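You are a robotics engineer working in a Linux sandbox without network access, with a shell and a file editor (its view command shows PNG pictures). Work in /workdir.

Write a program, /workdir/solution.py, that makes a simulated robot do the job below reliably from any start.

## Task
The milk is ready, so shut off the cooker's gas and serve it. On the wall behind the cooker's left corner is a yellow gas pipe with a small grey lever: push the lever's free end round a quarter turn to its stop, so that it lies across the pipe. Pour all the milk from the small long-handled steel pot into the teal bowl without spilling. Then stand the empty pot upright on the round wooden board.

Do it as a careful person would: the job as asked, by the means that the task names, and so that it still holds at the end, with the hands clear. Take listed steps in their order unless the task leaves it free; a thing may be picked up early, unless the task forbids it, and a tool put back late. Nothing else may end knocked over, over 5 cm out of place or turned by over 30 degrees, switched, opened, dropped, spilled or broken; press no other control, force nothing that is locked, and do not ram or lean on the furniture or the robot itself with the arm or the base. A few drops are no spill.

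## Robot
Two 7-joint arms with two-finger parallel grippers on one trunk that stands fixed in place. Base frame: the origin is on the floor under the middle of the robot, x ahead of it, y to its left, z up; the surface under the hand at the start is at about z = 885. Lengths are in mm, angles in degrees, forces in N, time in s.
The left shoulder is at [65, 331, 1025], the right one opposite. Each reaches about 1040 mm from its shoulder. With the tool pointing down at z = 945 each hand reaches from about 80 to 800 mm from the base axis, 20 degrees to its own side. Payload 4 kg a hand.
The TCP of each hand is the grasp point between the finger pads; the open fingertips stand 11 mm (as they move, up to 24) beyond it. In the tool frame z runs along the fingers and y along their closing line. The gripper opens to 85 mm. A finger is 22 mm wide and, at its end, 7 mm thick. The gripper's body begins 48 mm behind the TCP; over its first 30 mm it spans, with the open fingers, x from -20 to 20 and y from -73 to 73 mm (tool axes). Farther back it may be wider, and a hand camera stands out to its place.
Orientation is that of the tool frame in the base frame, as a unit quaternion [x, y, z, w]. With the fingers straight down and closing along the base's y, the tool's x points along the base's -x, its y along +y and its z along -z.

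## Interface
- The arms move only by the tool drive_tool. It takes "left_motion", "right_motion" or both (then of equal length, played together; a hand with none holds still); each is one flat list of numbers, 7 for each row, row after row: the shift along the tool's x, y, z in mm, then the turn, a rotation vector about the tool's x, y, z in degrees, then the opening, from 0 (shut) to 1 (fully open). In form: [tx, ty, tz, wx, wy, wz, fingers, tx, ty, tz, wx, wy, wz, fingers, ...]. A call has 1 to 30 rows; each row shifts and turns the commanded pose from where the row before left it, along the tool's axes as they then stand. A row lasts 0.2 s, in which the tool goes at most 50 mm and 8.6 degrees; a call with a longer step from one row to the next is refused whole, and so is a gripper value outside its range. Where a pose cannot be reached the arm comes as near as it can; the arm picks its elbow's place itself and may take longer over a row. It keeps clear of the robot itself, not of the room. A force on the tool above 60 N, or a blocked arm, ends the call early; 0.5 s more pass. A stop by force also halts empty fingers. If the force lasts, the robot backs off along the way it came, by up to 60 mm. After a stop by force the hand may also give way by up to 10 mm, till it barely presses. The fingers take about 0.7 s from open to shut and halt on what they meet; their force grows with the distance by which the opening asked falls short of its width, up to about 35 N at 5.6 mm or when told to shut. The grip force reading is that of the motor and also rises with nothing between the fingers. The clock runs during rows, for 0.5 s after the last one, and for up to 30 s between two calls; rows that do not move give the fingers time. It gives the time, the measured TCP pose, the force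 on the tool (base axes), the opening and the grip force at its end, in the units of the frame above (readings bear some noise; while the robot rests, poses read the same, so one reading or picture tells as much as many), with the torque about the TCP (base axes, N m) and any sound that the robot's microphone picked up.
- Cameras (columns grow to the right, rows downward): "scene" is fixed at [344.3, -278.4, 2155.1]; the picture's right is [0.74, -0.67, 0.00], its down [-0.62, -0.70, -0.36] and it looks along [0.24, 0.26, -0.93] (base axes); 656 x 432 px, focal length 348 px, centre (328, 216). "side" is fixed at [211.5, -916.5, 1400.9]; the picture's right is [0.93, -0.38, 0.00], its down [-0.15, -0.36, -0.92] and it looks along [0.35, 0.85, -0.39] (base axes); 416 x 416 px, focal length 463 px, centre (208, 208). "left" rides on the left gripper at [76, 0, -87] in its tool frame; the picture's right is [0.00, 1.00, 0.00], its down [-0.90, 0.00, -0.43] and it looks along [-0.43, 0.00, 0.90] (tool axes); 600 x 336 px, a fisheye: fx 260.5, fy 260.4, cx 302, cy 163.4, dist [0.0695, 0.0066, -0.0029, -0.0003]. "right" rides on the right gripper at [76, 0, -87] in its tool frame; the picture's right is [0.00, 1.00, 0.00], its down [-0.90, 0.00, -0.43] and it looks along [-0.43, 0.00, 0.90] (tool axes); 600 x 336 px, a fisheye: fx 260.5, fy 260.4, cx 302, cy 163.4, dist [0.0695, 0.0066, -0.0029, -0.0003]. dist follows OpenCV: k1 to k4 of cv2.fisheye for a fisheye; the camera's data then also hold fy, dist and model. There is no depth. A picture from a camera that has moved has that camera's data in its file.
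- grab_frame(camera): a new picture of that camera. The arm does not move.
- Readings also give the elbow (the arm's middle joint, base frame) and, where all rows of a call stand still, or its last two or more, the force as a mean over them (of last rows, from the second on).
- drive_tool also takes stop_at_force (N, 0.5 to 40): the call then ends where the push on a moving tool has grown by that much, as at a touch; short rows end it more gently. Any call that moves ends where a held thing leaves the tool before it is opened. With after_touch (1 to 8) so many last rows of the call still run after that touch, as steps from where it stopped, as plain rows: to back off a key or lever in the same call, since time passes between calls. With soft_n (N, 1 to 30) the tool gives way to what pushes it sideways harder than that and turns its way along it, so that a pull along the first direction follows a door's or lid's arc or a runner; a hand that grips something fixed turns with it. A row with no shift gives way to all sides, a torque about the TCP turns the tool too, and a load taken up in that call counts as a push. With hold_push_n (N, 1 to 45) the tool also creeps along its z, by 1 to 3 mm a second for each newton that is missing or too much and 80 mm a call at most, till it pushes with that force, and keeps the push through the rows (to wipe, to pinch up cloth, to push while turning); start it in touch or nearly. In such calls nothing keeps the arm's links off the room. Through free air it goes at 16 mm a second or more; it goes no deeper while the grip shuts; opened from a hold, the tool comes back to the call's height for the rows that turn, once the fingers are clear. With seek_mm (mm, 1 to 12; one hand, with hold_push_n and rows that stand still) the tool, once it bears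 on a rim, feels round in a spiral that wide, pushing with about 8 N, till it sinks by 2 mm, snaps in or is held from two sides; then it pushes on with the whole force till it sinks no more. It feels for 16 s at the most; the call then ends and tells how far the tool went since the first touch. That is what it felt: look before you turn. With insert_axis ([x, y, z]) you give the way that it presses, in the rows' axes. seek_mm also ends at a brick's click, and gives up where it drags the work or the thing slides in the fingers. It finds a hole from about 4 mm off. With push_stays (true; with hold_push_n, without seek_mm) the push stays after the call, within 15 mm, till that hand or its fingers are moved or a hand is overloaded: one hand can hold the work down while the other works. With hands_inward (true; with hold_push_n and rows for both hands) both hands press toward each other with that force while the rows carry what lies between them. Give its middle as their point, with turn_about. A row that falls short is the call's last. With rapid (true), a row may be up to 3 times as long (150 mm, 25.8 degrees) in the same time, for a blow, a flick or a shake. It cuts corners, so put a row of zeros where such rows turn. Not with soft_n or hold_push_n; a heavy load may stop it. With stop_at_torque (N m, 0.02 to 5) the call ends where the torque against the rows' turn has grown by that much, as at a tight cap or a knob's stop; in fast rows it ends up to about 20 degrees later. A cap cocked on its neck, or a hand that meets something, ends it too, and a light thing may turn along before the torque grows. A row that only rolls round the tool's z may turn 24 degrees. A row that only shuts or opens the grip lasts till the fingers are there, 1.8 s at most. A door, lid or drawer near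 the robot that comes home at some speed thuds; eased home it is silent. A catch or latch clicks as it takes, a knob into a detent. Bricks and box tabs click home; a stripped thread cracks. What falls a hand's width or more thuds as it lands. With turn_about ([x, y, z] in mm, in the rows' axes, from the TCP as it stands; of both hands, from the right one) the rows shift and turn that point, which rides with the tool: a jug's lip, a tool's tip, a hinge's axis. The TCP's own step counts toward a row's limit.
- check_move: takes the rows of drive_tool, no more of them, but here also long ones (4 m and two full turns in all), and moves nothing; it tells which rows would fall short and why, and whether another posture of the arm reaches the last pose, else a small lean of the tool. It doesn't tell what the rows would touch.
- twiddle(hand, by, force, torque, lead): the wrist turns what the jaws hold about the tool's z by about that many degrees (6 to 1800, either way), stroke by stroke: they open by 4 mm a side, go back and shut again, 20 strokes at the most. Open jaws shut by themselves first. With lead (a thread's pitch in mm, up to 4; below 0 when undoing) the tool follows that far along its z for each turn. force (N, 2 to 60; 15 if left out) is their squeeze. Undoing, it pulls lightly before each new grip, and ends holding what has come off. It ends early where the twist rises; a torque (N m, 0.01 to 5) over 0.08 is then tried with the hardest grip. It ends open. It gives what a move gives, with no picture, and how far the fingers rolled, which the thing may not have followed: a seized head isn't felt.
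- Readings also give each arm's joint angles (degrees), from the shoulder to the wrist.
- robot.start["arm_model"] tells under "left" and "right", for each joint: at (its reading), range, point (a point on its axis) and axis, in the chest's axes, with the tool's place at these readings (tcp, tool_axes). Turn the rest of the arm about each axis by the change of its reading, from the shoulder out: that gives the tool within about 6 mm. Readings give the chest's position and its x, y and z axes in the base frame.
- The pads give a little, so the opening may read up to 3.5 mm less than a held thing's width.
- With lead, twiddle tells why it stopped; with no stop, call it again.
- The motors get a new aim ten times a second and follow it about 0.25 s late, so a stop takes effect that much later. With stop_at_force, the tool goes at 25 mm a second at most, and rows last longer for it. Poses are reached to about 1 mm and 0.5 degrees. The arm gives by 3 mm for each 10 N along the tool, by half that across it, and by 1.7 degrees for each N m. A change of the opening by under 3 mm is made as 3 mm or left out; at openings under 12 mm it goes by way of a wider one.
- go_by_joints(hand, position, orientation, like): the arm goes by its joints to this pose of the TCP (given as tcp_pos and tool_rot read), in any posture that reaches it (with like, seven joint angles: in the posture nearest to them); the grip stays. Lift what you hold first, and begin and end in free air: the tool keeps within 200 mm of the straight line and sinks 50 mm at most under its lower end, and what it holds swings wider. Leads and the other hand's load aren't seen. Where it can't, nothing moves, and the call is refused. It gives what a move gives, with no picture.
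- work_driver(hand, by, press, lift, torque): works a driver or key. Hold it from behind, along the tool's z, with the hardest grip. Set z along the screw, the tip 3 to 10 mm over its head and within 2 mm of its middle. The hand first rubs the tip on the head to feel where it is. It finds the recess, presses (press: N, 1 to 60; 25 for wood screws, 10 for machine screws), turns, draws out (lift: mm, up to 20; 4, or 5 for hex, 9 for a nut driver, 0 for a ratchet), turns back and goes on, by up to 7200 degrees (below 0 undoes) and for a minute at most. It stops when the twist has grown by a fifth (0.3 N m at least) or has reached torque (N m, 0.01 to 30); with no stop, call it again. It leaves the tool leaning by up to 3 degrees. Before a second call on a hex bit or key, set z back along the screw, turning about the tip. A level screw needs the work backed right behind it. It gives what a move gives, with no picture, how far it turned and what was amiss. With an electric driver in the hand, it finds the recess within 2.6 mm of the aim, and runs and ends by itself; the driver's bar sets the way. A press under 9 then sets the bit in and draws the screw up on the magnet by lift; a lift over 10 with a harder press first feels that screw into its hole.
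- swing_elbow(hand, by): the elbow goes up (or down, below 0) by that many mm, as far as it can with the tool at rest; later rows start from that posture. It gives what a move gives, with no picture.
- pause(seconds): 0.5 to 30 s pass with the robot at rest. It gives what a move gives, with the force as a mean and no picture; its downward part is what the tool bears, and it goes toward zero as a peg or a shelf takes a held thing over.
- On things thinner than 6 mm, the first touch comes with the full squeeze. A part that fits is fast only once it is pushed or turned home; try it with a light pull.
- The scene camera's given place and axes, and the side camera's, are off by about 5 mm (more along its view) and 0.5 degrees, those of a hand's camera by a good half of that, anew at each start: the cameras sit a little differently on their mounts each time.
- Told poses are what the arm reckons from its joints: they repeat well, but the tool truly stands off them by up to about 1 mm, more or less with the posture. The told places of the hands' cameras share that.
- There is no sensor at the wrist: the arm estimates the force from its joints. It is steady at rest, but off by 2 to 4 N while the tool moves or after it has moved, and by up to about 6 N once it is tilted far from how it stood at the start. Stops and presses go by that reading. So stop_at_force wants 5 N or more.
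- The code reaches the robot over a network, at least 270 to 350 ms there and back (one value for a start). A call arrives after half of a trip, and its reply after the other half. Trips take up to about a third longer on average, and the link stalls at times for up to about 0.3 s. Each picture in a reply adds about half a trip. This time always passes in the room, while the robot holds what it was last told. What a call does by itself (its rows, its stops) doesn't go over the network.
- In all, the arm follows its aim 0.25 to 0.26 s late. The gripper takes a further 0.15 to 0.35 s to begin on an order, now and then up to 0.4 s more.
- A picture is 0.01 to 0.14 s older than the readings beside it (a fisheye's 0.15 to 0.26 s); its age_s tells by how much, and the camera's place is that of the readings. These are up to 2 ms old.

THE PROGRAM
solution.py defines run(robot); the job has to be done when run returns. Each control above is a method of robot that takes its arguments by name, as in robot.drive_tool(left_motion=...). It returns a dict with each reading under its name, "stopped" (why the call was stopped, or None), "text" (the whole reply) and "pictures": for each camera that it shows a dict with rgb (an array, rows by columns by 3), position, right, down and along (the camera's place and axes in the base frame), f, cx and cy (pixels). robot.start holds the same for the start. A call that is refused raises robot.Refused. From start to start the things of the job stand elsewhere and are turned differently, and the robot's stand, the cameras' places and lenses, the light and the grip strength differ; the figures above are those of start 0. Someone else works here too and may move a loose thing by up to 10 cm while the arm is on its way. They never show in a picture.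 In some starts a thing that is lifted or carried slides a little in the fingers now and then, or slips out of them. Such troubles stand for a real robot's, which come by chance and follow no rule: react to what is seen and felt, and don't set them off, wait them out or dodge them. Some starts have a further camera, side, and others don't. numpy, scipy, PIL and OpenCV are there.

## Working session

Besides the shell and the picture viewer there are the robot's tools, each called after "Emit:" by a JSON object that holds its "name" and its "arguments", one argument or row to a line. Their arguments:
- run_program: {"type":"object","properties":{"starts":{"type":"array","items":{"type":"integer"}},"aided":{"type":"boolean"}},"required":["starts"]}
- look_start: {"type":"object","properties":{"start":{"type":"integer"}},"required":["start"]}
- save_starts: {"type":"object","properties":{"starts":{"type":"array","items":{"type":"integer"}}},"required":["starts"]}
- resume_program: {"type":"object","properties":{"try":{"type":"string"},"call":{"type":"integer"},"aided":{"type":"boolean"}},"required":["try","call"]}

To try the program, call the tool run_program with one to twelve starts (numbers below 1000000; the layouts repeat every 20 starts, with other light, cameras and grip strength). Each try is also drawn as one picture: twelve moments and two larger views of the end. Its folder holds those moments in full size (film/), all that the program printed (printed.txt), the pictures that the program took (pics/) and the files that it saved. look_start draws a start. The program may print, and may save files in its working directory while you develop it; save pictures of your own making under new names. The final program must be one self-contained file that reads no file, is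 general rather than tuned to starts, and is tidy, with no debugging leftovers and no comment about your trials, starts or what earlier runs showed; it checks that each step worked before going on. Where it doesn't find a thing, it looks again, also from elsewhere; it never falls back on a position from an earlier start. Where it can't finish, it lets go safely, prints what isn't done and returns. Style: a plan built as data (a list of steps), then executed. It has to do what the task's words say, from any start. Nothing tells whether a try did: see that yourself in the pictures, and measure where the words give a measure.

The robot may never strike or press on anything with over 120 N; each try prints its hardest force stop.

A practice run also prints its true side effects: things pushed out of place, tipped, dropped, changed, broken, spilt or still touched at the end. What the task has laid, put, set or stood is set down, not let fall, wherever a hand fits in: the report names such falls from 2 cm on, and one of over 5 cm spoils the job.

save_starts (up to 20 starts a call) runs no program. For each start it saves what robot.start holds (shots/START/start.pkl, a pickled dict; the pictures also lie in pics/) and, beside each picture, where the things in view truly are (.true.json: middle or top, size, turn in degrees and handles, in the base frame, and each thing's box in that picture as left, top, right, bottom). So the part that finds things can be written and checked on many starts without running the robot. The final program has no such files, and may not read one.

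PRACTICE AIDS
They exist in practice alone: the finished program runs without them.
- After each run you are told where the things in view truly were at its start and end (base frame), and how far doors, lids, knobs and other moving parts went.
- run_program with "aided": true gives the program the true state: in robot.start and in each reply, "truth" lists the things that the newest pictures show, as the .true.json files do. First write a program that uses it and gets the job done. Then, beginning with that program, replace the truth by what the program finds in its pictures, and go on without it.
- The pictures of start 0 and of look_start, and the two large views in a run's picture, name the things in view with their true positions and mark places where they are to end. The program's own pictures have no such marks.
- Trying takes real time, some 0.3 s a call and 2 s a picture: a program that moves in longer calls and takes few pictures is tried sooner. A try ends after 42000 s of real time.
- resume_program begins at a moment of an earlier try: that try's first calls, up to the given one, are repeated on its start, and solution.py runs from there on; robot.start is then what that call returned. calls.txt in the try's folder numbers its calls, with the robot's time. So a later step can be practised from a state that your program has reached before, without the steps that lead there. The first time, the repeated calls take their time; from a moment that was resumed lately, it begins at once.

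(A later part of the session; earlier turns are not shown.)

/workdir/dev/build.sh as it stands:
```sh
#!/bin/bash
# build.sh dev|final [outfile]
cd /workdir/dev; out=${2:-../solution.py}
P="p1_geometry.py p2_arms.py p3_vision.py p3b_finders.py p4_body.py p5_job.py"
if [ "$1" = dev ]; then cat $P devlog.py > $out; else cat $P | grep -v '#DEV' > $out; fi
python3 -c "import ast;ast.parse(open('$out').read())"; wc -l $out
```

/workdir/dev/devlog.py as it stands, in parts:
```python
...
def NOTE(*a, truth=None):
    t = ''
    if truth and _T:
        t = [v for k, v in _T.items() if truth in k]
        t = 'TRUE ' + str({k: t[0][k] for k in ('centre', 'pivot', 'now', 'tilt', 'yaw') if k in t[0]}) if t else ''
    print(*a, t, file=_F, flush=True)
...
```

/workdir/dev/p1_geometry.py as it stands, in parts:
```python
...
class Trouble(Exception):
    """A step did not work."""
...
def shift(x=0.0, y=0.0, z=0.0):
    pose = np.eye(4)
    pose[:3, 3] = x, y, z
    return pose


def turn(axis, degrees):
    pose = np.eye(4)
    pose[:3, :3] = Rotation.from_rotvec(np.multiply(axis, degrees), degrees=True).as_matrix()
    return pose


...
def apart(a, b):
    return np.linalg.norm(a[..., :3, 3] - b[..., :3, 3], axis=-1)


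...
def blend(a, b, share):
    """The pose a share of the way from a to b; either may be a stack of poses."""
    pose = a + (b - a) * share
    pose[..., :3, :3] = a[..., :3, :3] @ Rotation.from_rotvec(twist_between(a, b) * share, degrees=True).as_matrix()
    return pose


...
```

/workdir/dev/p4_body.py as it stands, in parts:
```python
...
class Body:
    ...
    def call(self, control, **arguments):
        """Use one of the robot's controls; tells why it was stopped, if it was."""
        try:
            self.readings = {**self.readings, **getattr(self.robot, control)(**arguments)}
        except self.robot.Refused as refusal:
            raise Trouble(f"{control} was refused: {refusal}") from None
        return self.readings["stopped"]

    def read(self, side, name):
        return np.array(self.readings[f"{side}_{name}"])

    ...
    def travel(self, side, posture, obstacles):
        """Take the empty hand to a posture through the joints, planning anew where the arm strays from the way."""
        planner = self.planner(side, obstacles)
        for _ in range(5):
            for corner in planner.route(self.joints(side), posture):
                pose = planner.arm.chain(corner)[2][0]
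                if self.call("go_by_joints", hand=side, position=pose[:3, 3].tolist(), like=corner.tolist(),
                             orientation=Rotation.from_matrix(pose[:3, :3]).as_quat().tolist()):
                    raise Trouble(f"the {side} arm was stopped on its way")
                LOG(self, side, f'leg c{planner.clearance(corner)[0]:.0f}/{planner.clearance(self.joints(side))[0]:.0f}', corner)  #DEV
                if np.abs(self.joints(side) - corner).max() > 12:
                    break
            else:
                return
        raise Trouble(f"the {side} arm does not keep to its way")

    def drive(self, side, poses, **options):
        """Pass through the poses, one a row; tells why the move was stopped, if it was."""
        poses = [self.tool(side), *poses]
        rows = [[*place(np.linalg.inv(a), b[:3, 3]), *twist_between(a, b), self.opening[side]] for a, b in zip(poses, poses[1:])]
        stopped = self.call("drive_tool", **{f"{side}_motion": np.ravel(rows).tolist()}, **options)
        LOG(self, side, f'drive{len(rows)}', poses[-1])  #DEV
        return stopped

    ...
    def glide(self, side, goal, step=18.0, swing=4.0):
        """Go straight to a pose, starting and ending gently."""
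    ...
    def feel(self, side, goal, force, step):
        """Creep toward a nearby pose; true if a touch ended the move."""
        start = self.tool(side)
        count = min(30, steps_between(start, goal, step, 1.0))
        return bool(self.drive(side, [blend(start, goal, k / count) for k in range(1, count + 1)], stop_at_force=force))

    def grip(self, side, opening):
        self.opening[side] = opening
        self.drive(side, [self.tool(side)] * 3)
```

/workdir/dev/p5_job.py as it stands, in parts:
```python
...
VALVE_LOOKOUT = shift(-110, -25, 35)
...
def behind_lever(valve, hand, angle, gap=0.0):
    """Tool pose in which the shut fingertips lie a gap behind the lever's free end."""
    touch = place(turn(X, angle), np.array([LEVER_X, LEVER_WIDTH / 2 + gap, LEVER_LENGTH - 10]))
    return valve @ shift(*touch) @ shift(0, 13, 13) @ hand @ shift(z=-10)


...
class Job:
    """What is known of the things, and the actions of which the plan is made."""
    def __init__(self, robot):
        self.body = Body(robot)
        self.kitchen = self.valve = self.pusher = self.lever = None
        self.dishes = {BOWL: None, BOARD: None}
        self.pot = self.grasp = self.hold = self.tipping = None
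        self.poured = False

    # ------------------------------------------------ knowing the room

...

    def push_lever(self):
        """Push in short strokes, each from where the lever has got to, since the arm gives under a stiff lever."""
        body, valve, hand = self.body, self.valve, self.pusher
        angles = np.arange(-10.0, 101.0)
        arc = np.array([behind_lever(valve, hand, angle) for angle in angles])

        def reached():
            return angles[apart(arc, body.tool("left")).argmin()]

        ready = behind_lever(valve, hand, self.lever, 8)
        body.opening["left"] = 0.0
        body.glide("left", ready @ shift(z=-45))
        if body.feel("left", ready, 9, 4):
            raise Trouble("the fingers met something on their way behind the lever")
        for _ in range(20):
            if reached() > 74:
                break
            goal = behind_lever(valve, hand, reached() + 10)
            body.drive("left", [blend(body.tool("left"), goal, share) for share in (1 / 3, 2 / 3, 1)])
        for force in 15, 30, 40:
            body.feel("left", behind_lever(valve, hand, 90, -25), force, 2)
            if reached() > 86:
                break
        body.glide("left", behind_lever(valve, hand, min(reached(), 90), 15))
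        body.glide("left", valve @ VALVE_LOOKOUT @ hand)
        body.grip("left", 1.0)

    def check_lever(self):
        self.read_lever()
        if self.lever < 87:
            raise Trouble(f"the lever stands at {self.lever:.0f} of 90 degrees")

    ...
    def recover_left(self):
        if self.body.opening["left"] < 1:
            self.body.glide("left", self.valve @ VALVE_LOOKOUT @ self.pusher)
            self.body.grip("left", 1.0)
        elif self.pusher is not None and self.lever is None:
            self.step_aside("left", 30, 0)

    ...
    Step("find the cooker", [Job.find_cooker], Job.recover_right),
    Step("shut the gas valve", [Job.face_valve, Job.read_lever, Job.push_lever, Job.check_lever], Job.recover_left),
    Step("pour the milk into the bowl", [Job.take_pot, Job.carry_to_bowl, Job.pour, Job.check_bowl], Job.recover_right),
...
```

```bash
cd /workdir; cat dev/p3_vision.py dev/p3b_finders.py; cat dev/mock.py; cat dev/e7.py; cat runs/019*/log.txt | cut -c1-260
```

```text
# ---------------------------------------------------------------- seeing

class View:
    """A picture together with the camera that took it."""

    def __init__(self, picture, correction=np.eye(4)):
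        self.rgb = np.asarray(picture["rgb"], np.float32)
        self.position = place(correction, picture["position"])
        self.axes = np.array([picture["right"], picture["down"], picture["along"]]) @ correction[:3, :3].T
        self.focus = np.array([picture["f"], picture.get("fy", picture["f"])])
        self.centre = np.array([picture["cx"], picture["cy"]])
        self.bend = picture["dist"] if picture.get("model") == "fisheye" else None
        self.fields = {}

    def project(self, points):
        local = (points - self.position) @ self.axes.T
        if self.bend is None:
            return self.centre + self.focus * local[..., :2] / np.maximum(local[..., 2:], 1)
        aside = np.linalg.norm(local[..., :2], axis=-1, keepdims=True) + 1e-9
        angle = np.minimum(np.arctan2(aside, local[..., 2:]), 2)
        return self.centre + self.focus * local[..., :2] / aside * angle * np.polyval([*self.bend[::-1], 1], angle ** 2)

    def pixel_size(self, point):
        return np.linalg.norm(point - self.position) / self.focus[0]

    def line_field(self, blur):
        """How clearly, and along which doubled angle, a line or edge runs at each pixel."""
        if blur not in self.fields:
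            shade = cv2.GaussianBlur(np.log(self.rgb + 25), (0, 0), 0.6)
            dx, dy = (cv2.Sobel(shade, -1, *order) / 8 for order in ((1, 0), (0, 1)))
            field = np.dstack([(dy * dy - dx * dx).mean(2), (-2 * dx * dy).mean(2)])
            field /= np.linalg.norm(field, axis=2, keepdims=True) + 0.04 ** 2
            self.fields[blur] = cv2.GaussianBlur(field, (0, 0), blur)
        return self.fields[blur]

    def on_lines(self, poses, strokes, blur):
        """For each pose, how well the model's strokes lie on lines of the picture (0 to 1)."""
        first, second = (self.project(place(poses, strokes[:, end])) for end in (0, 1))
        along, found = second - first, sample(self.line_field(blur), (first + second) / 2)
        x, y = along[..., 0], along[..., 1]
        return np.nan_to_num((found[..., 0] * (x * x - y * y) + found[..., 1] * 2 * x * y) / (x * x + y * y + 1e-9)).mean(-1)

    def in_colour(self, poses, hull, colour, reach):
        """For each pose, the share of the model's outline that bounds a patch of its colour."""
        pixels, outward = self.project(place(poses, hull)), ring(1, 0, 36)[:, :2]
        outline = np.take_along_axis(pixels, (pixels @ outward.T).argmax(1)[..., None], 1)
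        if (colour, reach) not in self.fields:
            self.fields[colour, reach] = cv2.GaussianBlur(colour(self.rgb), (0, 0), reach * 0.7)
        inside, outside = (sample(self.fields[colour, reach], outline + side * reach * outward) for side in (-1, 1))
        return (2 * np.nan_to_num(inside - outside) - 0.6).clip(0, 1).mean(-1)


def sample(image, pixels):
    return cv2.remap(image, np.clip(pixels, -9, 9999).astype(np.float32), None, cv2.INTER_LINEAR, borderValue=(np.nan,) * 4)


def strokes(*paths, step=5.0):
    """Short pieces of the lines that join the points of each path."""
    pieces = []
    for path in paths:
        for a, b in zip(path, path[1:]):
            points = np.linspace(a, b, int(np.ceil(np.linalg.norm(np.subtract(b, a)) / step)) + 1)
            pieces += zip(points, points[1:])
    return np.array(pieces)


def circle(radius, z, count=90):
    points = ring(radius, z, count)
    return [*points, points[0]]


def mirrored(model, *axes):
    for axis in axes:
        model = np.concatenate([model, model * (1 - 2 * axis)])
    return model


def nudges(amounts):
    """Poses from rows of three shifts and three turns."""
    poses = np.tile(np.eye(4), (len(amounts), 1, 1))
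    poses[:, :3, 3], poses[:, :3, :3] = amounts[:, :3], Rotation.from_rotvec(amounts[:, 3:], degrees=True).as_matrix()
    return poses


def refine(score, guess, spread, count=150, rounds=6):
    """The pose near a guess that scores best, and its score, by sampling ever closer round the best samples."""
    random, amounts = np.random.default_rng(0), np.zeros((1, 6))
    fresh = random.normal(size=(3 * count, 6)) * spread
    for _ in range(rounds):
        amounts = np.vstack([amounts[:3], fresh])
        scores = score(guess @ nudges(amounts))
        amounts = amounts[np.argsort(-scores)[:count // 10]]
        fresh = amounts[:8].mean(0) + random.normal(size=(count, len(amounts))) @ (amounts - amounts.mean(0)) * (1.5 / len(amounts)) ** 0.5
    return guess @ nudges(amounts[:1])[0], scores.max()


def sweep(score, frame, x=0, y=0, z=0, heading=0):
    """The pose that scores best on a grid in a frame."""
    x, y, z, heading = (axis.ravel() for axis in np.meshgrid(x, y, z, heading))
    poses = frame @ nudges(np.column_stack([x, y, z, 0 * x, 0 * x, heading]))
    return poses[np.concatenate([score(poses[k:k + 2000]) for k in range(0, len(poses), 2000)]).argmax()]


# ---------------------------------------------------------------- finding the things

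def teal(rgb):
    return np.clip((rgb[..., 1:].min(-1) - rgb[..., 0]) / (rgb.sum(-1) + 30) / 0.12, 0, 1)


def wood(rgb):
    """Warmth on a log scale, so that its steps do not depend on the light; strong yellow does not count."""
    red, blue = rgb[..., 0], rgb[..., 2]
    return np.log2(np.maximum(np.where(blue > 0.35 * red, red - blue, 0), 5) + 20)


def yellow(rgb):
    return np.clip(((rgb[..., 1] - rgb[..., 2]) / (rgb[..., 0] + 15) - 0.25) / 0.2, 0, 1)


PAD_LINES = mirrored(np.vstack([
    strokes(*[[(11, y, -26.3), (11, y, 7.8)] for y in (44.5, 49.7)], step=3.5),
    strokes(*[[(11, 45.5, z), (11, 48.7, z)] for z in (-26.3, 7.8)], step=0.9),
    strokes([(11, 41.6, 7.8), (-7.6, 41.6, 7.8), (-7.6, 41.6, -26.3)])]), Y)
GRATE_LINES = mirrored(strokes(
    [(6, 20, 888), (224, 20, 888), (224, 250, 888), (6, 250, 888), (6, 20, 888)],
    [(6, 135, 910), (70, 135, 910)], [(160, 135, 910), (224, 135, 910)],
    [(115, 20, 910), (115, 90, 910)], [(115, 180, 910), (115, 250, 910)], step=18), X, Y)
POT_LINES = np.vstack([strokes(circle(50.7, POT_HEIGHT)), mirrored(strokes(
    *[[(48, y, HANDLE_Z), (78, y, HANDLE_Z)] for y in (22, 27.6)],
    *[[(x, 0, HANDLE_Z), (x, 20, HANDLE_Z)] for x in (80.2, 85.8)]), X, Y)])
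LEVER_LINES = mirrored(strokes(
    *[[(x, 0, LEVER_LENGTH), (x, LEVER_WIDTH / 2, LEVER_LENGTH), (x, LEVER_WIDTH / 2, -6), (x, 0, -6)]
      for x in (LEVER_X - 3, LEVER_X + 3.5)], step=3), Y)
PIPE_HULL = np.vstack([ring(8, z, 36) + 11 * X for z in (-128, 51)])

Dish = namedtuple("Dish", "name profile colour least_score")
BOWL = Dish("bowl", ((BOWL_RADIUS, BOWL_TOP), (66, 925), (55, 903), (38, COUNTER_Z)), teal, 0.28)
BOARD = Dish("board", ((BOARD_RADIUS, BOARD_TOP), (BOARD_RADIUS, COUNTER_Z)), wood, 0.55)


def find_camera_mount(view, tool):
    """Where a hand's camera truly sits in the tool's frame, judged by the open finger pads that it sees."""
    pads, _ = refine(lambda poses: view.on_lines(poses, PAD_LINES, 2.5), tool, [3, 3, 4, 0, 0, 0], 300, 10)
    pads, score = refine(lambda poses: view.on_lines(poses, PAD_LINES, 1.0), pads, [1, 1, 1, 0, 0, 0], 300, 10)
    return place(np.linalg.inv(pads if score > 0.45 else tool), view.position)


def find_kitchen(view, near=None, height_doubt=0.0):
    """The kitchen's frame from the cooker's grates, or None."""
    size = view.pixel_size(np.array([600, 0, GRATE_Z]))
    if near is None:
        near = sweep(lambda poses: view.on_lines(poses, GRATE_LINES[::3], 10 / size), np.eye(4),
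                     x=np.arange(350, 900, 14), y=np.arange(-400, 450, 14), heading=np.arange(-16, 17, 4))
    for blur, spread in (7 / size, [9, 9, height_doubt, 0, 0, 1.5]), (1.3, [2, 2, height_doubt / 2, 0, 0, 0.4]):
        near, score = refine(lambda poses: view.on_lines(poses, GRATE_LINES, blur), near, spread)
    return near if score > 0.3 else None


def find_lever(view, valve):
    """The lever's angle, or None."""
    angles = np.arange(-10, 101, 0.5)
    scores = view.on_lines(valve @ nudges(np.outer(angles, [0, 0, 0, 1, 0, 0])), LEVER_LINES, 1.5)
    return angles[scores.argmax()] if scores.max() > 0.15 else None


def find_valve(view, near):
    """The valve's frame from its pipe and lever, or None."""
    span = np.arange(-80, 81, 4)
    near = sweep(lambda poses: view.in_colour(poses, PIPE_HULL, yellow, 4), near, y=span, z=span)
    near, _ = refine(lambda poses: view.in_colour(poses, PIPE_HULL, yellow, 3), near, [4, 3, 4, 0, 0, 0])
    angle = find_lever(view, near)
    if angle is None:
        return None
    lever = place(turn(X, angle), LEVER_LINES)
    near, score = refine(lambda poses: view.in_colour(poses, PIPE_HULL, yellow, 1.5) + view.on_lines(poses, lever, 1.5),
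                         near, [2, 1.5, 2, 0, 0, 0])
    return near if score > 0.7 else None


def find_dish(dish, hand, scene, kitchen, expected):
    """The floor point under the bowl or board, or None. Where little of it shows, that has to fit the expected place."""
    hull = np.vstack([ring(radius, z, 72) for radius, z in dish.profile])
    near = sweep(lambda poses: hand.in_colour(poses, hull[::3], dish.colour, 6) + scene.in_colour(poses, hull[::3], dish.colour, 3),
                 kitchen, x=np.arange(-290, 250, 8), y=np.arange(-900, -250, 8))

    def closer(view, guess):
        return refine(lambda poses: view.in_colour(poses, hull, dish.colour, 2.5), guess, [4, 4, 0, 0, 0, 0], 100, 5)

    (by_hand, hand_score), (by_scene, scene_score) = closer(hand, near), closer(scene, near)
    if hand_score + scene_score > dish.least_score:
        return (by_hand if hand_score > 0.2 else by_scene)[:3, 3]
    if expected is not None and closer(hand, shift(*expected))[1] > 0.12:
        return expected
    return None


def shows_milk(view, bowl):
    """Whether white lies in the bowl; None if the bowl is hidden."""
    floor, wall = (np.nan_to_num(sample(teal(view.rgb), view.project(bowl + ring(*circle, 36))[None])).mean()
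                   for circle in ((20, COUNTER_Z + 18), (BOWL_RADIUS - 6, BOWL_TOP - 3)))
    return bool(floor < 0.3) if wall > 0.6 else None


def find_pot(views, near, reach):
    """The pose of the pot, standing within reach of a place at that place's height, and its score."""
    def score(poses, lines, tolerance):
        return np.mean([view.on_lines(poses, lines, max(1.3, tolerance / view.pixel_size(near[:3, 3]))) for view in views], 0)

    span = np.arange(-reach, reach + 1, 7)
    pot = sweep(lambda poses: score(poses, POT_LINES[::2], 3.5), near, x=span, y=span, heading=np.arange(-90, 90, 9))
    pot, _ = refine(lambda poses: score(poses, POT_LINES, 2), pot, [3, 3, 0, 0, 0, 4])
    return refine(lambda poses: score(poses, POT_LINES, 0), pot, [1, 1, 0, 0, 0, 1.5])


def find_hold(view, tool, taken):
    """How the pot lies in the fingers now, as the tool's pose in the pot's frame, or None.

    From the hold in which it was taken, the pot can hardly do other than turn about the fingers' closing line."""
    lines = place(np.linalg.inv(taken), POT_LINES)

    def score(poses, blur):
        strain = place(np.linalg.inv(tool), poses[:, :3, 3]) ** 2 @ [1, 4, 1] + twist_between(tool, poses) ** 2 @ [2, 0.1, 2]
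        return view.on_lines(poses, lines, blur) - 1e-4 * strain

    near, _ = refine(lambda poses: score(poses, 5), tool, [3, 2, 3, 3, 10, 3], 300, 8)
    near, best = refine(lambda poses: score(poses, 2), near, [1, 1, 1, 1.5, 1.5, 1.5], 200, 8)
    return taken @ np.linalg.inv(near) @ tool if best > 0.29 else None


import sys,os,time,io,contextlib
os.environ['OMP_NUM_THREADS']='1'; os.environ['OPENBLAS_NUM_THREADS']='1'
from common import *
import common
src=''.join(open('/workdir/dev/'+f).read() for f in 'p1_geometry.py p2_arms.py p3_vision.py p3b_finders.py p4_body.py p5_job.py'.split())
def one(n,move=None,verbose=False):
    G={}; exec(src,G); g=type('g',(),G); T=truth(n); s=load(n); log=[]
    G['NOTE']=lambda *a,**k: log.append(' '.join(map(str,a))); G['LOG']=lambda *a: None
    np.set_printoptions(suppress=True,precision=1,linewidth=200)
    K=g.shift(570,95,0)@g.shift(*offset(n)); st=dict(lever=0.,pot=g.shift(*T['small pot']['centre'][:2],915),hold=None,t=0,legs=0,minc={'left':999,'right':999})
    dish={'bowl':np.array([*T['bowl']['centre'][:2],0.]),'board':np.array([*T['round serving board']['centre'][:2],0.])}
    if move: move(dish,st,g,K)
    class R:
        class Refused(Exception): pass
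        start=s
        def __init__(r): r.arms={k:g.Arm(s,k) for k in ('left','right')}; r.q={k:np.array(s[k+'_joint angles']) for k in r.arms}; r.w={k:85 for k in r.arms}
        def tool(r,k): return r.arms[k].chain(r.q[k])[2][0]
        def out(r):
            o={'stopped':None,'pictures':{'left':s['pictures']['left'],'right':s['pictures']['right'],'scene':s['pictures']['scene']}}
            for k in r.arms:
                t=r.tool(k); o.update({k+'_joint angles':r.q[k],k+'_tcp_pos':t[:3,3],k+'_tool_rot':g.Rotation.from_matrix(t[:3,:3]).as_quat(),k+'_grip_width':r.w[k]})
            return o
        def clear(r,k):
            o='left' if k=='right' else 'right'; c,rad=r.arms[o].balls(r.q[o]); v=g.Planner(r.arms[k],g.furniture(K),(c[0],rad)).gaps(r.q[k])[0]
            if st['legs']>1: st['minc'][k]=min(st['minc'][k],v[:-3].min())
        def grab_frame(r,camera): return r.out()
        def pause(r,seconds): return r.out()
        def go_by_joints(r,hand,position,orientation,like):
            for q in g.joint_line(r.q[hand],np.array(like),4): r.q[hand]=q; r.clear(hand)
            st['legs']+=1; return r.out()
        def drive_tool(r,left_motion=None,right_motion=None,stop_at_force=None):
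            k='left' if left_motion else 'right'; rows=np.reshape(left_motion or right_motion,(-1,7)); t=r.tool(k); stopped=None
            if len(rows)>30 or np.linalg.norm(rows[:,:3],axis=1).max()>50 or np.linalg.norm(rows[:,3:6],axis=1).max()>8.6: raise r.Refused(f'rows {len(rows)} {np.linalg.norm(rows[:,:3],axis=1).max()} {np.linalg.norm(rows[:,3:6],axis=1).max()}')
            for row in rows:
                t=t@g.nudges(row[None,:6])[0]; r.q[k]=r.arms[k].solve(t,r.q[k][None],8)[0][0]; r.clear(k); st['t']+=0.2
                if k=='right':
                    if row[6]==0 and st['hold'] is None: st['hold']=np.linalg.inv(st['pot'])@r.tool(k); r.w[k]=6
                    if row[6]>0: st['hold']=None; r.w[k]=85*row[6]
                    if st['hold'] is not None:
                        st['pot']=r.tool(k)@np.linalg.inv(st['hold'])
                        if stop_at_force and st['pot'][2,3]<906: stopped='touch'; break
                elif stop_at_force and stop_at_force>10:
                    st['lever']=90.
                    if t[2,3]<1020+13+7-1+3: stopped='touch'; break
            return {**r.out(),'stopped':stopped}
    G.update(find_camera_mount=lambda v,t:np.array([76,0,-87.]),find_kitchen=lambda *a,**k:K,find_valve=lambda v,near:near,find_lever=lambda *a:st['lever'],
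        find_dish=lambda d,*a:dish[d.name],shows_milk=lambda *a:True,find_pot=lambda *a:(g.shift(*st['pot'][:3,3])@g.turn(g.Z,(g.heading_of(st['pot'])+90)%180-90),np.float64(.5)),find_hold=lambda v,t,taken:taken)
    t0=time.time(); buf=io.StringIO()
    with contextlib.redirect_stdout(buf): G['run'](R())
    gr=[l for l in log if l.startswith('grasp')]; best=min(gr,key=lambda l:float(l.split()[3])) if gr else ''
    ea=[min(float(x) for x in l[9:-1].split()) for l in log if l.startswith('easiest')]
    print(n,f"{time.time()-t0:.0f}s legs {st['legs']} clear L{st['minc']['left']:.0f} R{st['minc']['right']:.0f}",best,ea,[l for l in buf.getvalue().split('\n') if l and not l.startswith('done')],flush=True)
    if verbose: print('\n'.join(log))
if __name__=='__main__':
    from multiprocessing import Pool
    Pool(2).map(one,eval(sys.argv[1]),1)


import sys
def run(robot):
    np.set_printoptions(suppress=True, precision=1, linewidth=200)
    def tool(r):
        p = shift(*r['left_tcp_pos']); p[:3, :3] = Rotation.from_quat(r['left_tool_rot']).as_matrix(); return p
    def tell(tag, r):
        print(tag, r['time_s'], r['left_tcp_pos'], r['left_contact_force'], np.round(r['left_joint angles']), [l for l in r['text'].split('\n') if l and not l.startswith(('time_s', 'left_', 'right_', 'chest '))])
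    r = robot.start; tell('start', r)
    for f in (30, 38, 45):
        a = np.radians(75); axis = tool(r)[:3, :3].T @ np.array([0, -np.cos(a), -np.sin(a)])
        try:
            r = robot.drive_tool(left_motion=[0, 0, 0, 0, 0, 0, 0] * 15, hold_push_n=f, insert_axis=axis.tolist()); tell(f, r)
        except robot.Refused as e:
            print('refused', e); break
        print([t['now'] for t in robot.grab_frame(camera='left')['truth'] if 'cooker gas' in t['name']])cat: 'runs/019*/log.txt': No such file or directory
```

```bash
cd /workdir; cat runs/018_start37/log.txt | cut -c1-230 | sed -n 1,60p; ls runs
```

```text
>> find_cooker 
  look scene 0 
  look right 1 
kitchen [616.6 143.7   0. ] -0.3 True 
>> face_valve 
  7 l leg c72/70 p[ 139.  864. 1264.] q[ -99   26  -37   38   18  100 -105] dq3 F[ 2.  -0.4 -2.2] w85.3 
  9 l leg c73/71 p[ 111.  915. 1382.] q[-100   20  -28   34   12   86  -86] dq3 F[ 1.1 -0.2 -2.1] w85.3 
  11 l leg c70/70 p[  79.  915. 1583.] q[-100   12  -19   30    7   66  -67] dq1 F[ 2.2 -0.1 -2.6] w85.3 
  13 l leg c73/73 p[  67.  780. 1819.] q[-100    1  -14   27    7   44  -50] dq6 F[ 2.1 -0.6 -1.3] w85.3 
  14 l leg c60/59 p[  80.  640. 1934.] q[-90  -5  -4  25   4  32 -41] dq1 F[ 1.4 -1.3  0. ] w85.3 
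  16 l leg c69/68 p[ 137.  544. 1983.] q[-80  -8  -6  27   0  20 -33] dq1 F[ 0.6 -1.3  0.1] w85.3 
  18 l leg c72/73 p[ 232.  481. 1989.] q[-63  -9 -12  33  -5   8 -24] dq5 F[-0.3 -0.5  0.7] w85.3 
  20 l leg c70/70 p[ 418.  492. 1901.] q[-44  -4 -17  47  -7  -1 -19] dq9 F[-0.7  1.2  3.3] w85.3 
  22 l leg c70/70 p[ 633.  512. 1713.] q[-26   6 -10  62 -19  -8  -4] dq4 F[0.  0.9 3. ] w85.3 
  24 l leg c73/74 p[ 806.  526. 1311.] q[-15  22  -2  82 -29  -9  15] dq1 F[-0.4 -0.6  2.4] w85.3 
  25 l leg c66/67 p[ 785.  532. 1056.] q[ -7  32   8  93 -39  -8  31] dq3 F[ 0.9 -1.2  1.6] w85.3 
>> read_lever 
  look left 2 
valve [ 893.7  556.1 1021.9] 0.0 TRUE {'centre': [878.0, 560.0, 1035.0], 'pivot': [896.0, 560.0, 1020.0], 'now': 90.0}
>> push_lever 
  28 l drive6 p[ 825.  568. 1115.] q[ -2  35  24  78 -41   9  28] dp[ 0.3  1.2 -0.3] F[ 0.3 -1.3  0.2] w0.0 
  31 l drive12 p[ 862.  581. 1094.] q[ -3  41  24  70 -41  11  27] dp[-0.2  0.1 -0.9] F[0.4 0.4 0.5] w0.0 
  33 l drive3 p[ 860.  577. 1097.] q[ -1  41  26  71 -41  10  25] dp[-1.2  6.   2.3] F[1.  5.2 1.2] w0.0 
  34 l drive3 p[ 860.  577. 1097.] q[  0  41  27  70 -40  11  24] dp[-1.3  9.7  2.3] F[ 2.1 12.2  2.8] w0.0 
  36 l drive3 p[ 860.  577. 1098.] q[ -1  41  27  71 -40  10  24] dp[-1.5 10.5  2.5] F[ 6.4 21.3  3.5] w0.0 
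  37 l drive3 p[ 860.  567. 1098.] q[ -1  41  26  71 -40  10  25] dp[-1.4  1.2  3.1] F[ 4.2 22.   6.9] w0.0 
  38 l drive3 p[ 860.  557. 1097.] q[  2  41  28  72 -40  11  23] dp[-1.2 -0.8  2.6] F[-1.9 19.8  8.5] w0.0 
  40 l drive3 p[ 860.  548. 1094.] q[  2  40  28  73 -40   9  23] dp[-1.4 -0.5  2.4] F[-5.6 20.2 10.2] w0.0 
  41 l drive3 p[ 860.  539. 1091.] q[  3  40  28  74 -40   9  23] dp[-1.1 -0.4  2.4] F[-7.  18.5 12.9] w0.0 
  43 l drive3 p[ 861.  530. 1086.] q[  6  41  30  74 -40   9  21] dp[-0.8 -1.7  2.4] F[-9.9 17.4 15.3] w0.0 
  44 l drive3 p[ 861.  524. 1080.] q[  5  41  28  75 -40   7  22] dp[-0.7 -1.5  2.7] F[-12.4  15.2  17.1] w0.0 
  46 l drive3 p[ 866.  518. 1075.] q[  6  42  28  75 -40   5  21] dp[ 4.1 -1.8  5. ] F[-1.4  0.9  2.3] w0.0 stops so far: 1 stopped in row 3 (left hand): the arm was blocked (hand on something outside); the commanded pose is now t
  48 l drive3 p[ 865.  518. 1074.] q[  5  41  27  76 -40   4  22] dp[3.3 1.5 9.9] F[ 6.5  3.1 10.3] w0.0 stops so far: 1 
  49 l drive3 p[ 864.  518. 1074.] q[  6  42  29  76 -40   5  21] dp[ 2.7  2.1 10.9] F[14.6  5.2 17.4] w0.0 stops so far: 1 
  50 l drive3 p[ 864.  518. 1074.] q[  6  42  28  76 -40   4  21] dp[ 2.5  1.9 10.6] F[19.1  6.2 24.5] w0.0 stops so far: 1 
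  52 l drive3 p[ 863.  515. 1068.] q[  6  42  26  77 -39   3  21] dp[ 2.1 -1.2  5.3] F[1.3 1.1 1.5] w0.0 stops so far: 2 stopped in row 3 (left hand): the arm was blocked (hand on something outside); the commanded pose is now the 
  54 l drive3 p[ 863.  515. 1068.] q[  6  42  27  77 -40   4  21] dp[ 1.9  0.9 10.3] F[ 3.1  0.8 10.7] w0.0 stops so far: 2 
  55 l drive3 p[ 863.  515. 1068.] q[  6  42  27  77 -40   3  20] dp[ 1.8  0.9 10.2] F[ 8.6  2.5 17.8] w0.0 stops so far: 2 
  56 l drive3 p[ 863.  514. 1068.] q[  6  42  27  77 -40   3  20] dp[ 1.7  0.8 10.1] F[12.5  3.9 24.8] w0.0 stops so far: 2 
  58 l drive3 p[ 864.  514. 1066.] q[  6  42  26  77 -39   3  20] dp[2.6 0.3 8.2] F[ 0.9 -1.1  2.6] w0.0 stops so far: 3 stopped in row 3 (left hand): the arm was blocked (hand on something outside); the commanded pose is now the 
  60 l drive3 p[ 864.  514. 1066.] q[  6  42  27  77 -39   3  20] dp[ 2.3  1.  10.1] F[5.8 1.6 8.6] w0.0 stops so far: 3 
  61 l drive3 p[ 864.  514. 1066.] q[  5  42  26  77 -39   3  20] dp[ 2.2  1.  10. ] F[11.3  3.5 16.9] w0.0 stops so far: 3 
  64 l drive23 p[ 864.  514. 1065.] q[  5  42  24  78 -38   0  20] dp[ 2.8  3.3 43.7] F[0.4 0.2 2. ] w0.0 stops so far: 3 stopped in row 12 (left hand): the force on the tool changed by as much as was asked; the commanded pose now
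  70 l drive22 p[ 865.  513. 1060.] q[  3  42  21  79 -37  -4  20] dp[ 3.4  2.1 38.7] F[-0.6 -0.2  2.3] w0.0 stops so far: 4 stopped in row 22 (left hand): the arm was blocked (hand on something outside); the commanded pose is now
  76 l drive20 p[ 866.  514. 1059.] q[  3  42  21  79 -36  -4  19] dp[ 4.5  2.7 37.8] F[ 0.6 -1.3  1.8] w0.0 stops so far: 5 stopped in row 20 (left hand): the arm was blocked (hand on something outside); the commanded pose is now
  77 l drive2 p[ 862.  518. 1073.] q[  7  42  30  75 -38   7  18] dp[ 0.3  0.  -1.5] F[ 0.2 -0.9  0.6] w0.0 stops so far: 5 
  79 l drive6 p[ 783.  532. 1058.] q[ -6  32  11  93 -31  -7  23] dp[-0.6  0.   1.1] F[-0.4 -1.3  1.6] w0.0 stops so far: 5 
  81 l drive3 p[ 783.  532. 1058.] q[ -5  32  11  93 -31  -7  23] dp[ 0.3 -0.2 -0.5] F[-0.3 -1.2  1.5] w84.8 stops so far: 5 
>> check_lever 
  look left 3 
valve [ 894.3  559.3 1020.4] 70.5 TRUE {'centre': [878.0, 545.0, 1025.0], 'pivot': [896.0, 560.0, 1020.0], 'now': 17.7}
TROUBLE the lever stands at 70 of 90 degrees 
>> recover_left 
>> face_valve 
>> read_lever 
  look left 4 
valve [ 894.3  559.3 1020.5] 71.0 TRUE {'centre': [878.0, 545.0, 1025.0], 'pivot': [896.0, 560.0, 1020.0], 'now': 17.7}
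>> push_lever 
  85 l drive5 p[ 826.  507. 1092.] q[  9  36  29  83 -37   4  20] dp[ 0.5 -0.   0.2] F[-0.5  0.2 -0.1] w0.0 stops so far: 5 
  88 l drive12 p[ 862.  523. 1070.] q[  5  41  27  76 -38   5  19] dp[0.1 0.9 0.1] F[-0.6 -2.   0.2] w0.0 stops so far: 5 
002_start0
003_start7
004_start0
005_start0
006_start2
007_start4
008_start0
008_start13
008_start16
009_start13
009_start21
009_start22
009_start23
009_start24
009_start25
009_start26
009_start27
011_start23
012_start21
013_start21
014_start21
015_start21
016_start21
017_start21
018_start22
018_start23
018_start27
018_start37
019_start37
```

```bash
cd /workdir; cat runs/019_start37/printed.txt | cut -c1-420; ls runs/019_start37; cat runs/019_start37/calls.txt | tail -20 | cut -c1-200; for n in 22 23 27; do grep -A32 '>> push_lever' runs/018_start$n/log.txt | cut -c1-200 | awk '/check_lever/{exit}1'; done
```

```text
start 52.3 [863.6, 514.4, 1068.4] [1.3, 1.1, 1.5] [  6.  42.  26.  77. -39.   3.  21.] ["left joints allow a turn about the tool's z of: [260.0, -230.0]", 'stops so far: 2', 'stopped in row 3 (left hand): the arm was blocked (hand on something outside); the commanded pose is now the measured one']
30 56.6 [864.0, 512.7, 1064.5] [-0.5, -0.4, 2.1] [  4.  41.  21.  80. -38.  -4.  21.] ["left joints allow a turn about the tool's z of: [360.0, -340.0]", 'stops so far: 3', 'stopped in row 15 (left hand): the arm was blocked (hand on something outside); the commanded pose is now the measured one']
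[22.1]
38 61.4 [866.6, 505.5, 1043.6] [-1.0, -1.8, 3.6] [  2.  43.  15.  83. -34. -16.  19.] ["left joints allow a turn about the tool's z of: [360.0, -340.0]", 'stops so far: 4', 'stopped in row 15 (left hand): the arm was blocked (hand on something outside); the commanded pose is now the measured one']
[-0.0]
45 66.2 [869.0, 504.0, 1041.6] [-0.1, -0.1, 3.6] [  1.  45.  13.  86. -32. -26.  16.] ["left joints allow a turn about the tool's z of: [360.0, -340.0]", 'stops so far: 5', 'stopped in row 15 (left hand): the arm was blocked (hand on something outside); the commanded pose is now the measured one']
[-0.0]
calls.txt
film
film.png
pics
printed.txt
solution.py
17 32.7 s drive_tool
18 34.2 s drive_tool
19 35.6 s drive_tool
20 37.0 s drive_tool
21 38.5 s drive_tool
22 39.9 s drive_tool
23 41.3 s drive_tool
24 42.7 s drive_tool
25 44.1 s drive_tool
26 46.1 s drive_tool
27 47.5 s drive_tool
28 48.9 s drive_tool
29 50.3 s drive_tool
30 52.3 s drive_tool
31 56.6 s drive_tool
32 56.9 s grab_frame
33 61.4 s drive_tool
34 61.7 s grab_frame
35 66.2 s drive_tool
36 66.5 s grab_frame
>> push_lever 
  27 l drive6 p[ 826.  470. 1115.] q[ 18  35  38  81 -25   9   3] dp[0.5 0.2 0.4] F[-3.1 -0.4 -2.6] w0.0 
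  31 l drive12 p[ 862.  483. 1092.] q[ 13  41  35  75 -26   9   3] dp[-0.4 -1.1 -1.1] F[-3.1 -0.6 -1. ] w0.0 
  32 l drive3 p[ 862.  478. 1095.] q[ 15  41  37  75 -26  10   2] dp[-0.8  4.5  1.2] F[-3.7  3.3 -0.5] w0.0 
  34 l drive3 p[ 862.  474. 1096.] q[ 16  41  39  75 -26  10   1] dp[-1.2  6.   1.9] F[-3.5  8.4  0.6] w0.0 
  35 l drive3 p[ 862.  464. 1095.] q[ 17  41  38  75 -26  11   1] dp[-0.7  0.2  2.1] F[-5.7  7.8  3.5] w0.0 
  36 l drive3 p[ 862.  454. 1094.] q[ 18  42  40  75 -26  10   0] dp[-0.6 -0.5  2. ] F[-7.9  6.7  3.9] w0.0 
  38 l drive3 p[ 863.  444. 1090.] q[ 20  42  40  76 -26   9  -1] dp[ 0.7 -1.7  1.6] F[-5.3  6.5  4.2] w0.0 
  39 l drive3 p[ 863.  436. 1086.] q[ 21  42  41  76 -27  10  -2] dp[ 0.7 -0.7  2.9] F[-5.6  5.7  6.9] w0.0 
  40 l drive3 p[ 864.  426. 1078.] q[ 23  43  43  77 -27   9  -3] dp[ 0.9 -3.9  0.9] F[-3.6  3.1  9.9] w0.0 
  42 l drive3 p[ 864.  421. 1071.] q[ 24  44  43  77 -27   8  -3] dp[ 1.3 -1.7  3.6] F[-1.9  2.3 11.5] w0.0 
  43 l drive3 p[ 864.  415. 1062.] q[ 25  45  43  78 -27   7  -4] dp[ 1.7 -3.5  1. ] F[ 1.9 -1.7 11. ] w0.0 
  45 l drive3 p[ 864.  412. 1054.] q[ 24  45  42  79 -27   5  -4] dp[ 1.4 -3.1  3. ] F[ 6.3 -3.2 14.6] w0.0 
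  48 l drive17 p[ 864.  410. 1047.] q[ 24  45  40  81 -27   1  -4] dp[ 1.6 -4.  27.1] F[-2.4 -0.8  0. ] w0.0 stopped in row 14 (left hand): the force on the tool changed by as much as was asked; the c
  50 l drive2 p[ 863.  416. 1061.] q[ 25  45  44  78 -27   8  -4] dp[ 0.4  0.6 -0.9] F[-1.9 -1.1 -1.5] w0.0 
  52 l drive6 p[ 785.  435. 1055.] q[ 24  34  38  96 -24  -4  -1] dp[-0.1  0.4 -0.2] F[-1.  -1.5 -1.9] w0.0 
  54 l drive3 p[ 785.  435. 1055.] q[ 24  34  38  96 -24  -4  -1] dp[ 0.3 -0.3 -0.1] F[-0.9 -1.6 -2.1] w84.8 
>> push_lever 
  31 l drive6 p[ 828.  469. 1114.] q[ 17  35  37  81 -22   9   0] dp[0.  0.3 0.1] F[-0.9 -0.5 -1.3] w0.0 
  34 l drive12 p[ 865.  483. 1092.] q[ 13  41  34  74 -24  10   1] dp[ 0.2 -0.2 -0. ] F[-1.  -0.8  0.9] w0.0 
  36 l drive3 p[ 864.  478. 1095.] q[ 14  41  35  75 -24   9   1] dp[-0.5  4.6  2. ] F[ 2.1  4.5 -0.5] w0.0 
  37 l drive3 p[ 864.  478. 1095.] q[ 15  41  36  74 -24  10   0] dp[-0.9 10.   2.2] F[ 3.7 12.8  0.1] w0.0 
  39 l drive3 p[ 863.  477. 1095.] q[ 15  41  37  74 -24  10   0] dp[-1.3  9.6  2.3] F[ 4.  20.7  2.9] w0.0 
  40 l drive3 p[ 863.  467. 1095.] q[ 16  41  37  75 -24  10  -1] dp[-1.1 -0.2  2.5] F[ 0.2 19.6  5.7] w0.0 
  42 l drive3 p[ 863.  456. 1094.] q[ 18  41  38  75 -24  10  -2] dp[-1.1 -0.8  2.5] F[-1.6 19.4  8.2] w0.0 
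  43 l drive3 p[ 863.  447. 1091.] q[ 19  42  39  76 -24   9  -2] dp[-1.  -1.1  2.3] F[-5.4 18.3 10.2] w0.0 
  44 l drive3 p[ 863.  438. 1088.] q[ 20  42  40  76 -24   9  -3] dp[-1.  -0.9  2.9] F[-7.3 17.3 13.1] w0.0 
  46 l drive3 p[ 864.  429. 1082.] q[ 22  43  42  76 -24  10  -5] dp[-0.5 -3.3  2.2] F[-11.2  15.5  17. ] w0.0 
  47 l drive3 p[ 867.  422. 1074.] q[ 23  44  42  77 -25   8  -5] dp[ 2.4 -3.3  2.8] F[-5.2 11.9 16.9] w0.0 
  49 l drive3 p[ 867.  418. 1070.] q[ 23  44  42  77 -25   7  -5] dp[ 2.6 -1.4  6.7] F[-1.5 11.1 22.2] w0.0 
  50 l drive3 p[ 867.  413. 1062.] q[ 24  45  42  78 -25   6  -6] dp[ 2.7 -4.7  2.2] F[ 3.3  7.5 25.4] w0.0 
  52 l drive3 p[ 867.  409. 1054.] q[ 24  45  41  79 -25   5  -6] dp[ 3.1 -5.8  3.4] F[10.2  4.5 26.9] w0.0 
  56 l drive18 p[ 867.  406. 1045.] q[ 24  45  39  81 -25   0  -6] dp[ 3.3 -7.  25.3] F[ 0.5 -1.   3.1] w0.0 stopped in row 17 (left hand): the force on the tool changed by as much as was asked; the c
  57 l drive2 p[ 864.  414. 1058.] q[ 24  44  42  78 -25   7  -6] dp[-0.3  0.9 -1.6] F[0.5 0.2 0.2] w0.0 
  59 l drive6 p[ 787.  434. 1056.] q[ 23  34  37  96 -21  -4  -2] dp[ 0.4 -0.1  1.3] F[2.6 0.3 1.8] w0.0 
  61 l drive3 p[ 787.  434. 1056.] q[ 24  35  38  96 -22  -4  -2] dp[ 0.  -0.4 -0.3] F[ 0.  -0.2 -1.4] w85.2 
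>> push_lever 
  24 l drive6 p[ 727.  523. 1114.] q[  4  22  22 100 -12  -1   2] dp[-0.1  0.7  0.4] F[1.1 0.6 1.4] w0.0 
  27 l drive12 p[ 765.  537. 1093.] q[ -2  28  17  94 -11  -2   2] dp[0.6 0.1 0.6] F[1.7 0.3 2.5] w0.0 
  29 l drive3 p[ 764.  530. 1094.] q[  1  28  20  95 -12  -3   2] dp[-0.2  3.1  0.6] F[4.3 4.6 3.2] w0.0 
  30 l drive3 p[ 763.  526. 1094.] q[  4  28  22  95 -13  -2   1] dp[-0.9  5.3  1. ] F[5.1 9.5 3.4] w0.0 
  32 l drive3 p[ 764.  516. 1094.] q[  4  27  22  95 -13  -2   1] dp[-0.7  0.   1.4] F[ 3.5 10.2  5.1] w0.0 
  33 l drive3 p[ 764.  506. 1092.] q[  7  27  24  96 -14  -2   1] dp[-0.6 -0.2  1.5] F[ 2.  10.3  6.9] w0.0 
  35 l drive3 p[ 764.  496. 1089.] q[ 10  28  27  96 -15  -3   0] dp[-0.6 -1.   1.7] F[0.5 9.8 8.7] w0.0 
  36 l drive3 p[ 764.  488. 1085.] q[ 12  28  29  97 -15  -3   0] dp[-0.3 -0.7  2.7] F[-2.3  8.5 11.3] w0.0 
  38 l drive3 p[ 766.  480. 1077.] q[ 13  29  29  98 -16  -5   0] dp[ 1.6 -1.9  0.9] F[ 0.8  6.8 12.3] w0.0 
  39 l drive3 p[ 766.  474. 1071.] q[ 15  30  31  98 -17  -6  -1] dp[ 1.5 -1.7  2.5] F[ 3.6  5.9 14. ] w0.0 
  40 l drive3 p[ 766.  469. 1063.] q[ 15  30  30  99 -17  -6  -1] dp[ 1.8 -2.9  2.5] F[ 7.2  3.1 16.5] w0.0 
  42 l drive3 p[ 766.  465. 1054.] q[ 15  31  29 100 -17  -8  -1] dp[ 1.9 -3.9  1.9] F[ 9.9 -1.4 18.5] w0.0 
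  46 l drive18 p[ 766.  463. 1046.] q[ 14  32  27 102 -16 -13  -2] dp[ 2.1 -4.4 26.4] F[2.8 0.7 4.2] w0.0 stopped in row 14 (left hand): the force on the tool changed by as much as was asked; the comm
  47 l drive2 p[ 763.  468. 1061.] q[ 15  30  30  99 -17  -6  -1] dp[-0.6  0.6 -0.1] F[2.6 0.3 1.9] w0.0 
  49 l drive6 p[ 687.  487. 1054.] q[ 12  22  27 113 -13 -14   0] dp[ 0.4 -0.6 -0.8] F[3.5 1.3 1.8] w0.0 
  51 l drive3 p[ 687.  488. 1055.] q[ 12  22  27 113 -13 -14   0] dp[0.1 0.3 0.3] F[3.5 1.3 1.8] w85.3 
```

```bash
cd /workdir/dev; python3 - <<'EOF'
import re
p=open('p4_body.py').read()
p=p.replace("""            else:
                return
        raise Trouble(f"the {side} arm does not keep to its way")""","""            else:
                self.call("pause", seconds=0.5)
                return
        raise Trouble(f"the {side} arm does not keep to its way")""")
p=p.replace("""    def grip(self, side, opening):""","""    def press(self, side, direction, force):
        \"\"\"Push along a direction with a steady force for three seconds.\"\"\"
        tool = self.tool(side)
        self.drive(side, [tool] * 15, hold_push_n=force, insert_axis=(direction @ tool[:3, :3]).tolist())

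    def grip(self, side, opening):""")
open('p4_body.py','w').write(p)
p=open('p5_job.py').read()
old=p[p.index("    def push_lever(self):"):p.index("    def check_lever(self):")]
new='''    def lever_felt(self):
        """The lever's angle, judged by where the fingers that push it are."""
        angles = np.arange(-10.0, 101.0)
        arc = np.array([behind_lever(self.valve, self.pusher, angle) for angle in angles])
        return angles[apart(arc, self.body.tool("left")).argmin()]

    def swing_lever(self):
        """Push in short strokes, each from where the lever has got to, since the arm gives under a stiff lever."""
        body = self.body
        ready = behind_lever(self.valve, self.pusher, self.lever, 8)
        body.opening["left"] = 0.0
        body.glide("left", ready @ shift(z=-45))
        if body.feel("left", ready, 9, 4):
            raise Trouble("the fingers met something on their way behind the lever")
        for _ in range(20):
            goal = behind_lever(self.valve, self.pusher, self.lever_felt() + 10)
            if self.lever_felt() > 70 or body.drive("left", [blend(body.tool("left"), goal, k / 3) for k in (1, 2, 3)]):
                break

    def seat_lever(self):
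        """Press the lever to its stop, harder only as long as it stays short of it."""
        for _ in range(5):
            angle = self.lever_felt()
            along = self.valve @ turn(X, min(angle + 20, (angle + 90) / 2))
            self.body.press("left", -along[:3, 1], self.lever_force)
            self.lever_force = min(self.lever_force + 9, 45)
            angle = self.lever_felt()
            NOTE('felt', angle)  #DEV
            self.body.glide("left", behind_lever(self.valve, self.pusher, angle, 15 if angle > 85 else 2))
            if angle > 85:
                break

    def leave_lever(self):
        self.body.glide("left", self.valve @ VALVE_LOOKOUT @ self.pusher)
        self.body.grip("left", 1.0)

'''
p=p.replace(old,new)
p=p.replace("        self.poured = False\n\n","        self.lever_force, self.poured = 20, False\n\n")
p=p.replace("""            self.body.glide("left", self.valve @ VALVE_LOOKOUT @ self.pusher)
            self.body.grip("left", 1.0)
        elif""","""            self.leave_lever()
        elif""")
p=p.replace("""[Job.face_valve, Job.read_lever, Job.push_lever, Job.check_lever], Job.recover_left),""","""[Job.face_valve, Job.read_lever, Job.swing_lever, Job.seat_lever, Job.leave_lever,
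                                Job.check_lever], Job.recover_left),""")
open('p5_job.py','w').write(p)
EOF
./build.sh dev
```

```text
1099 ../solution.py
```

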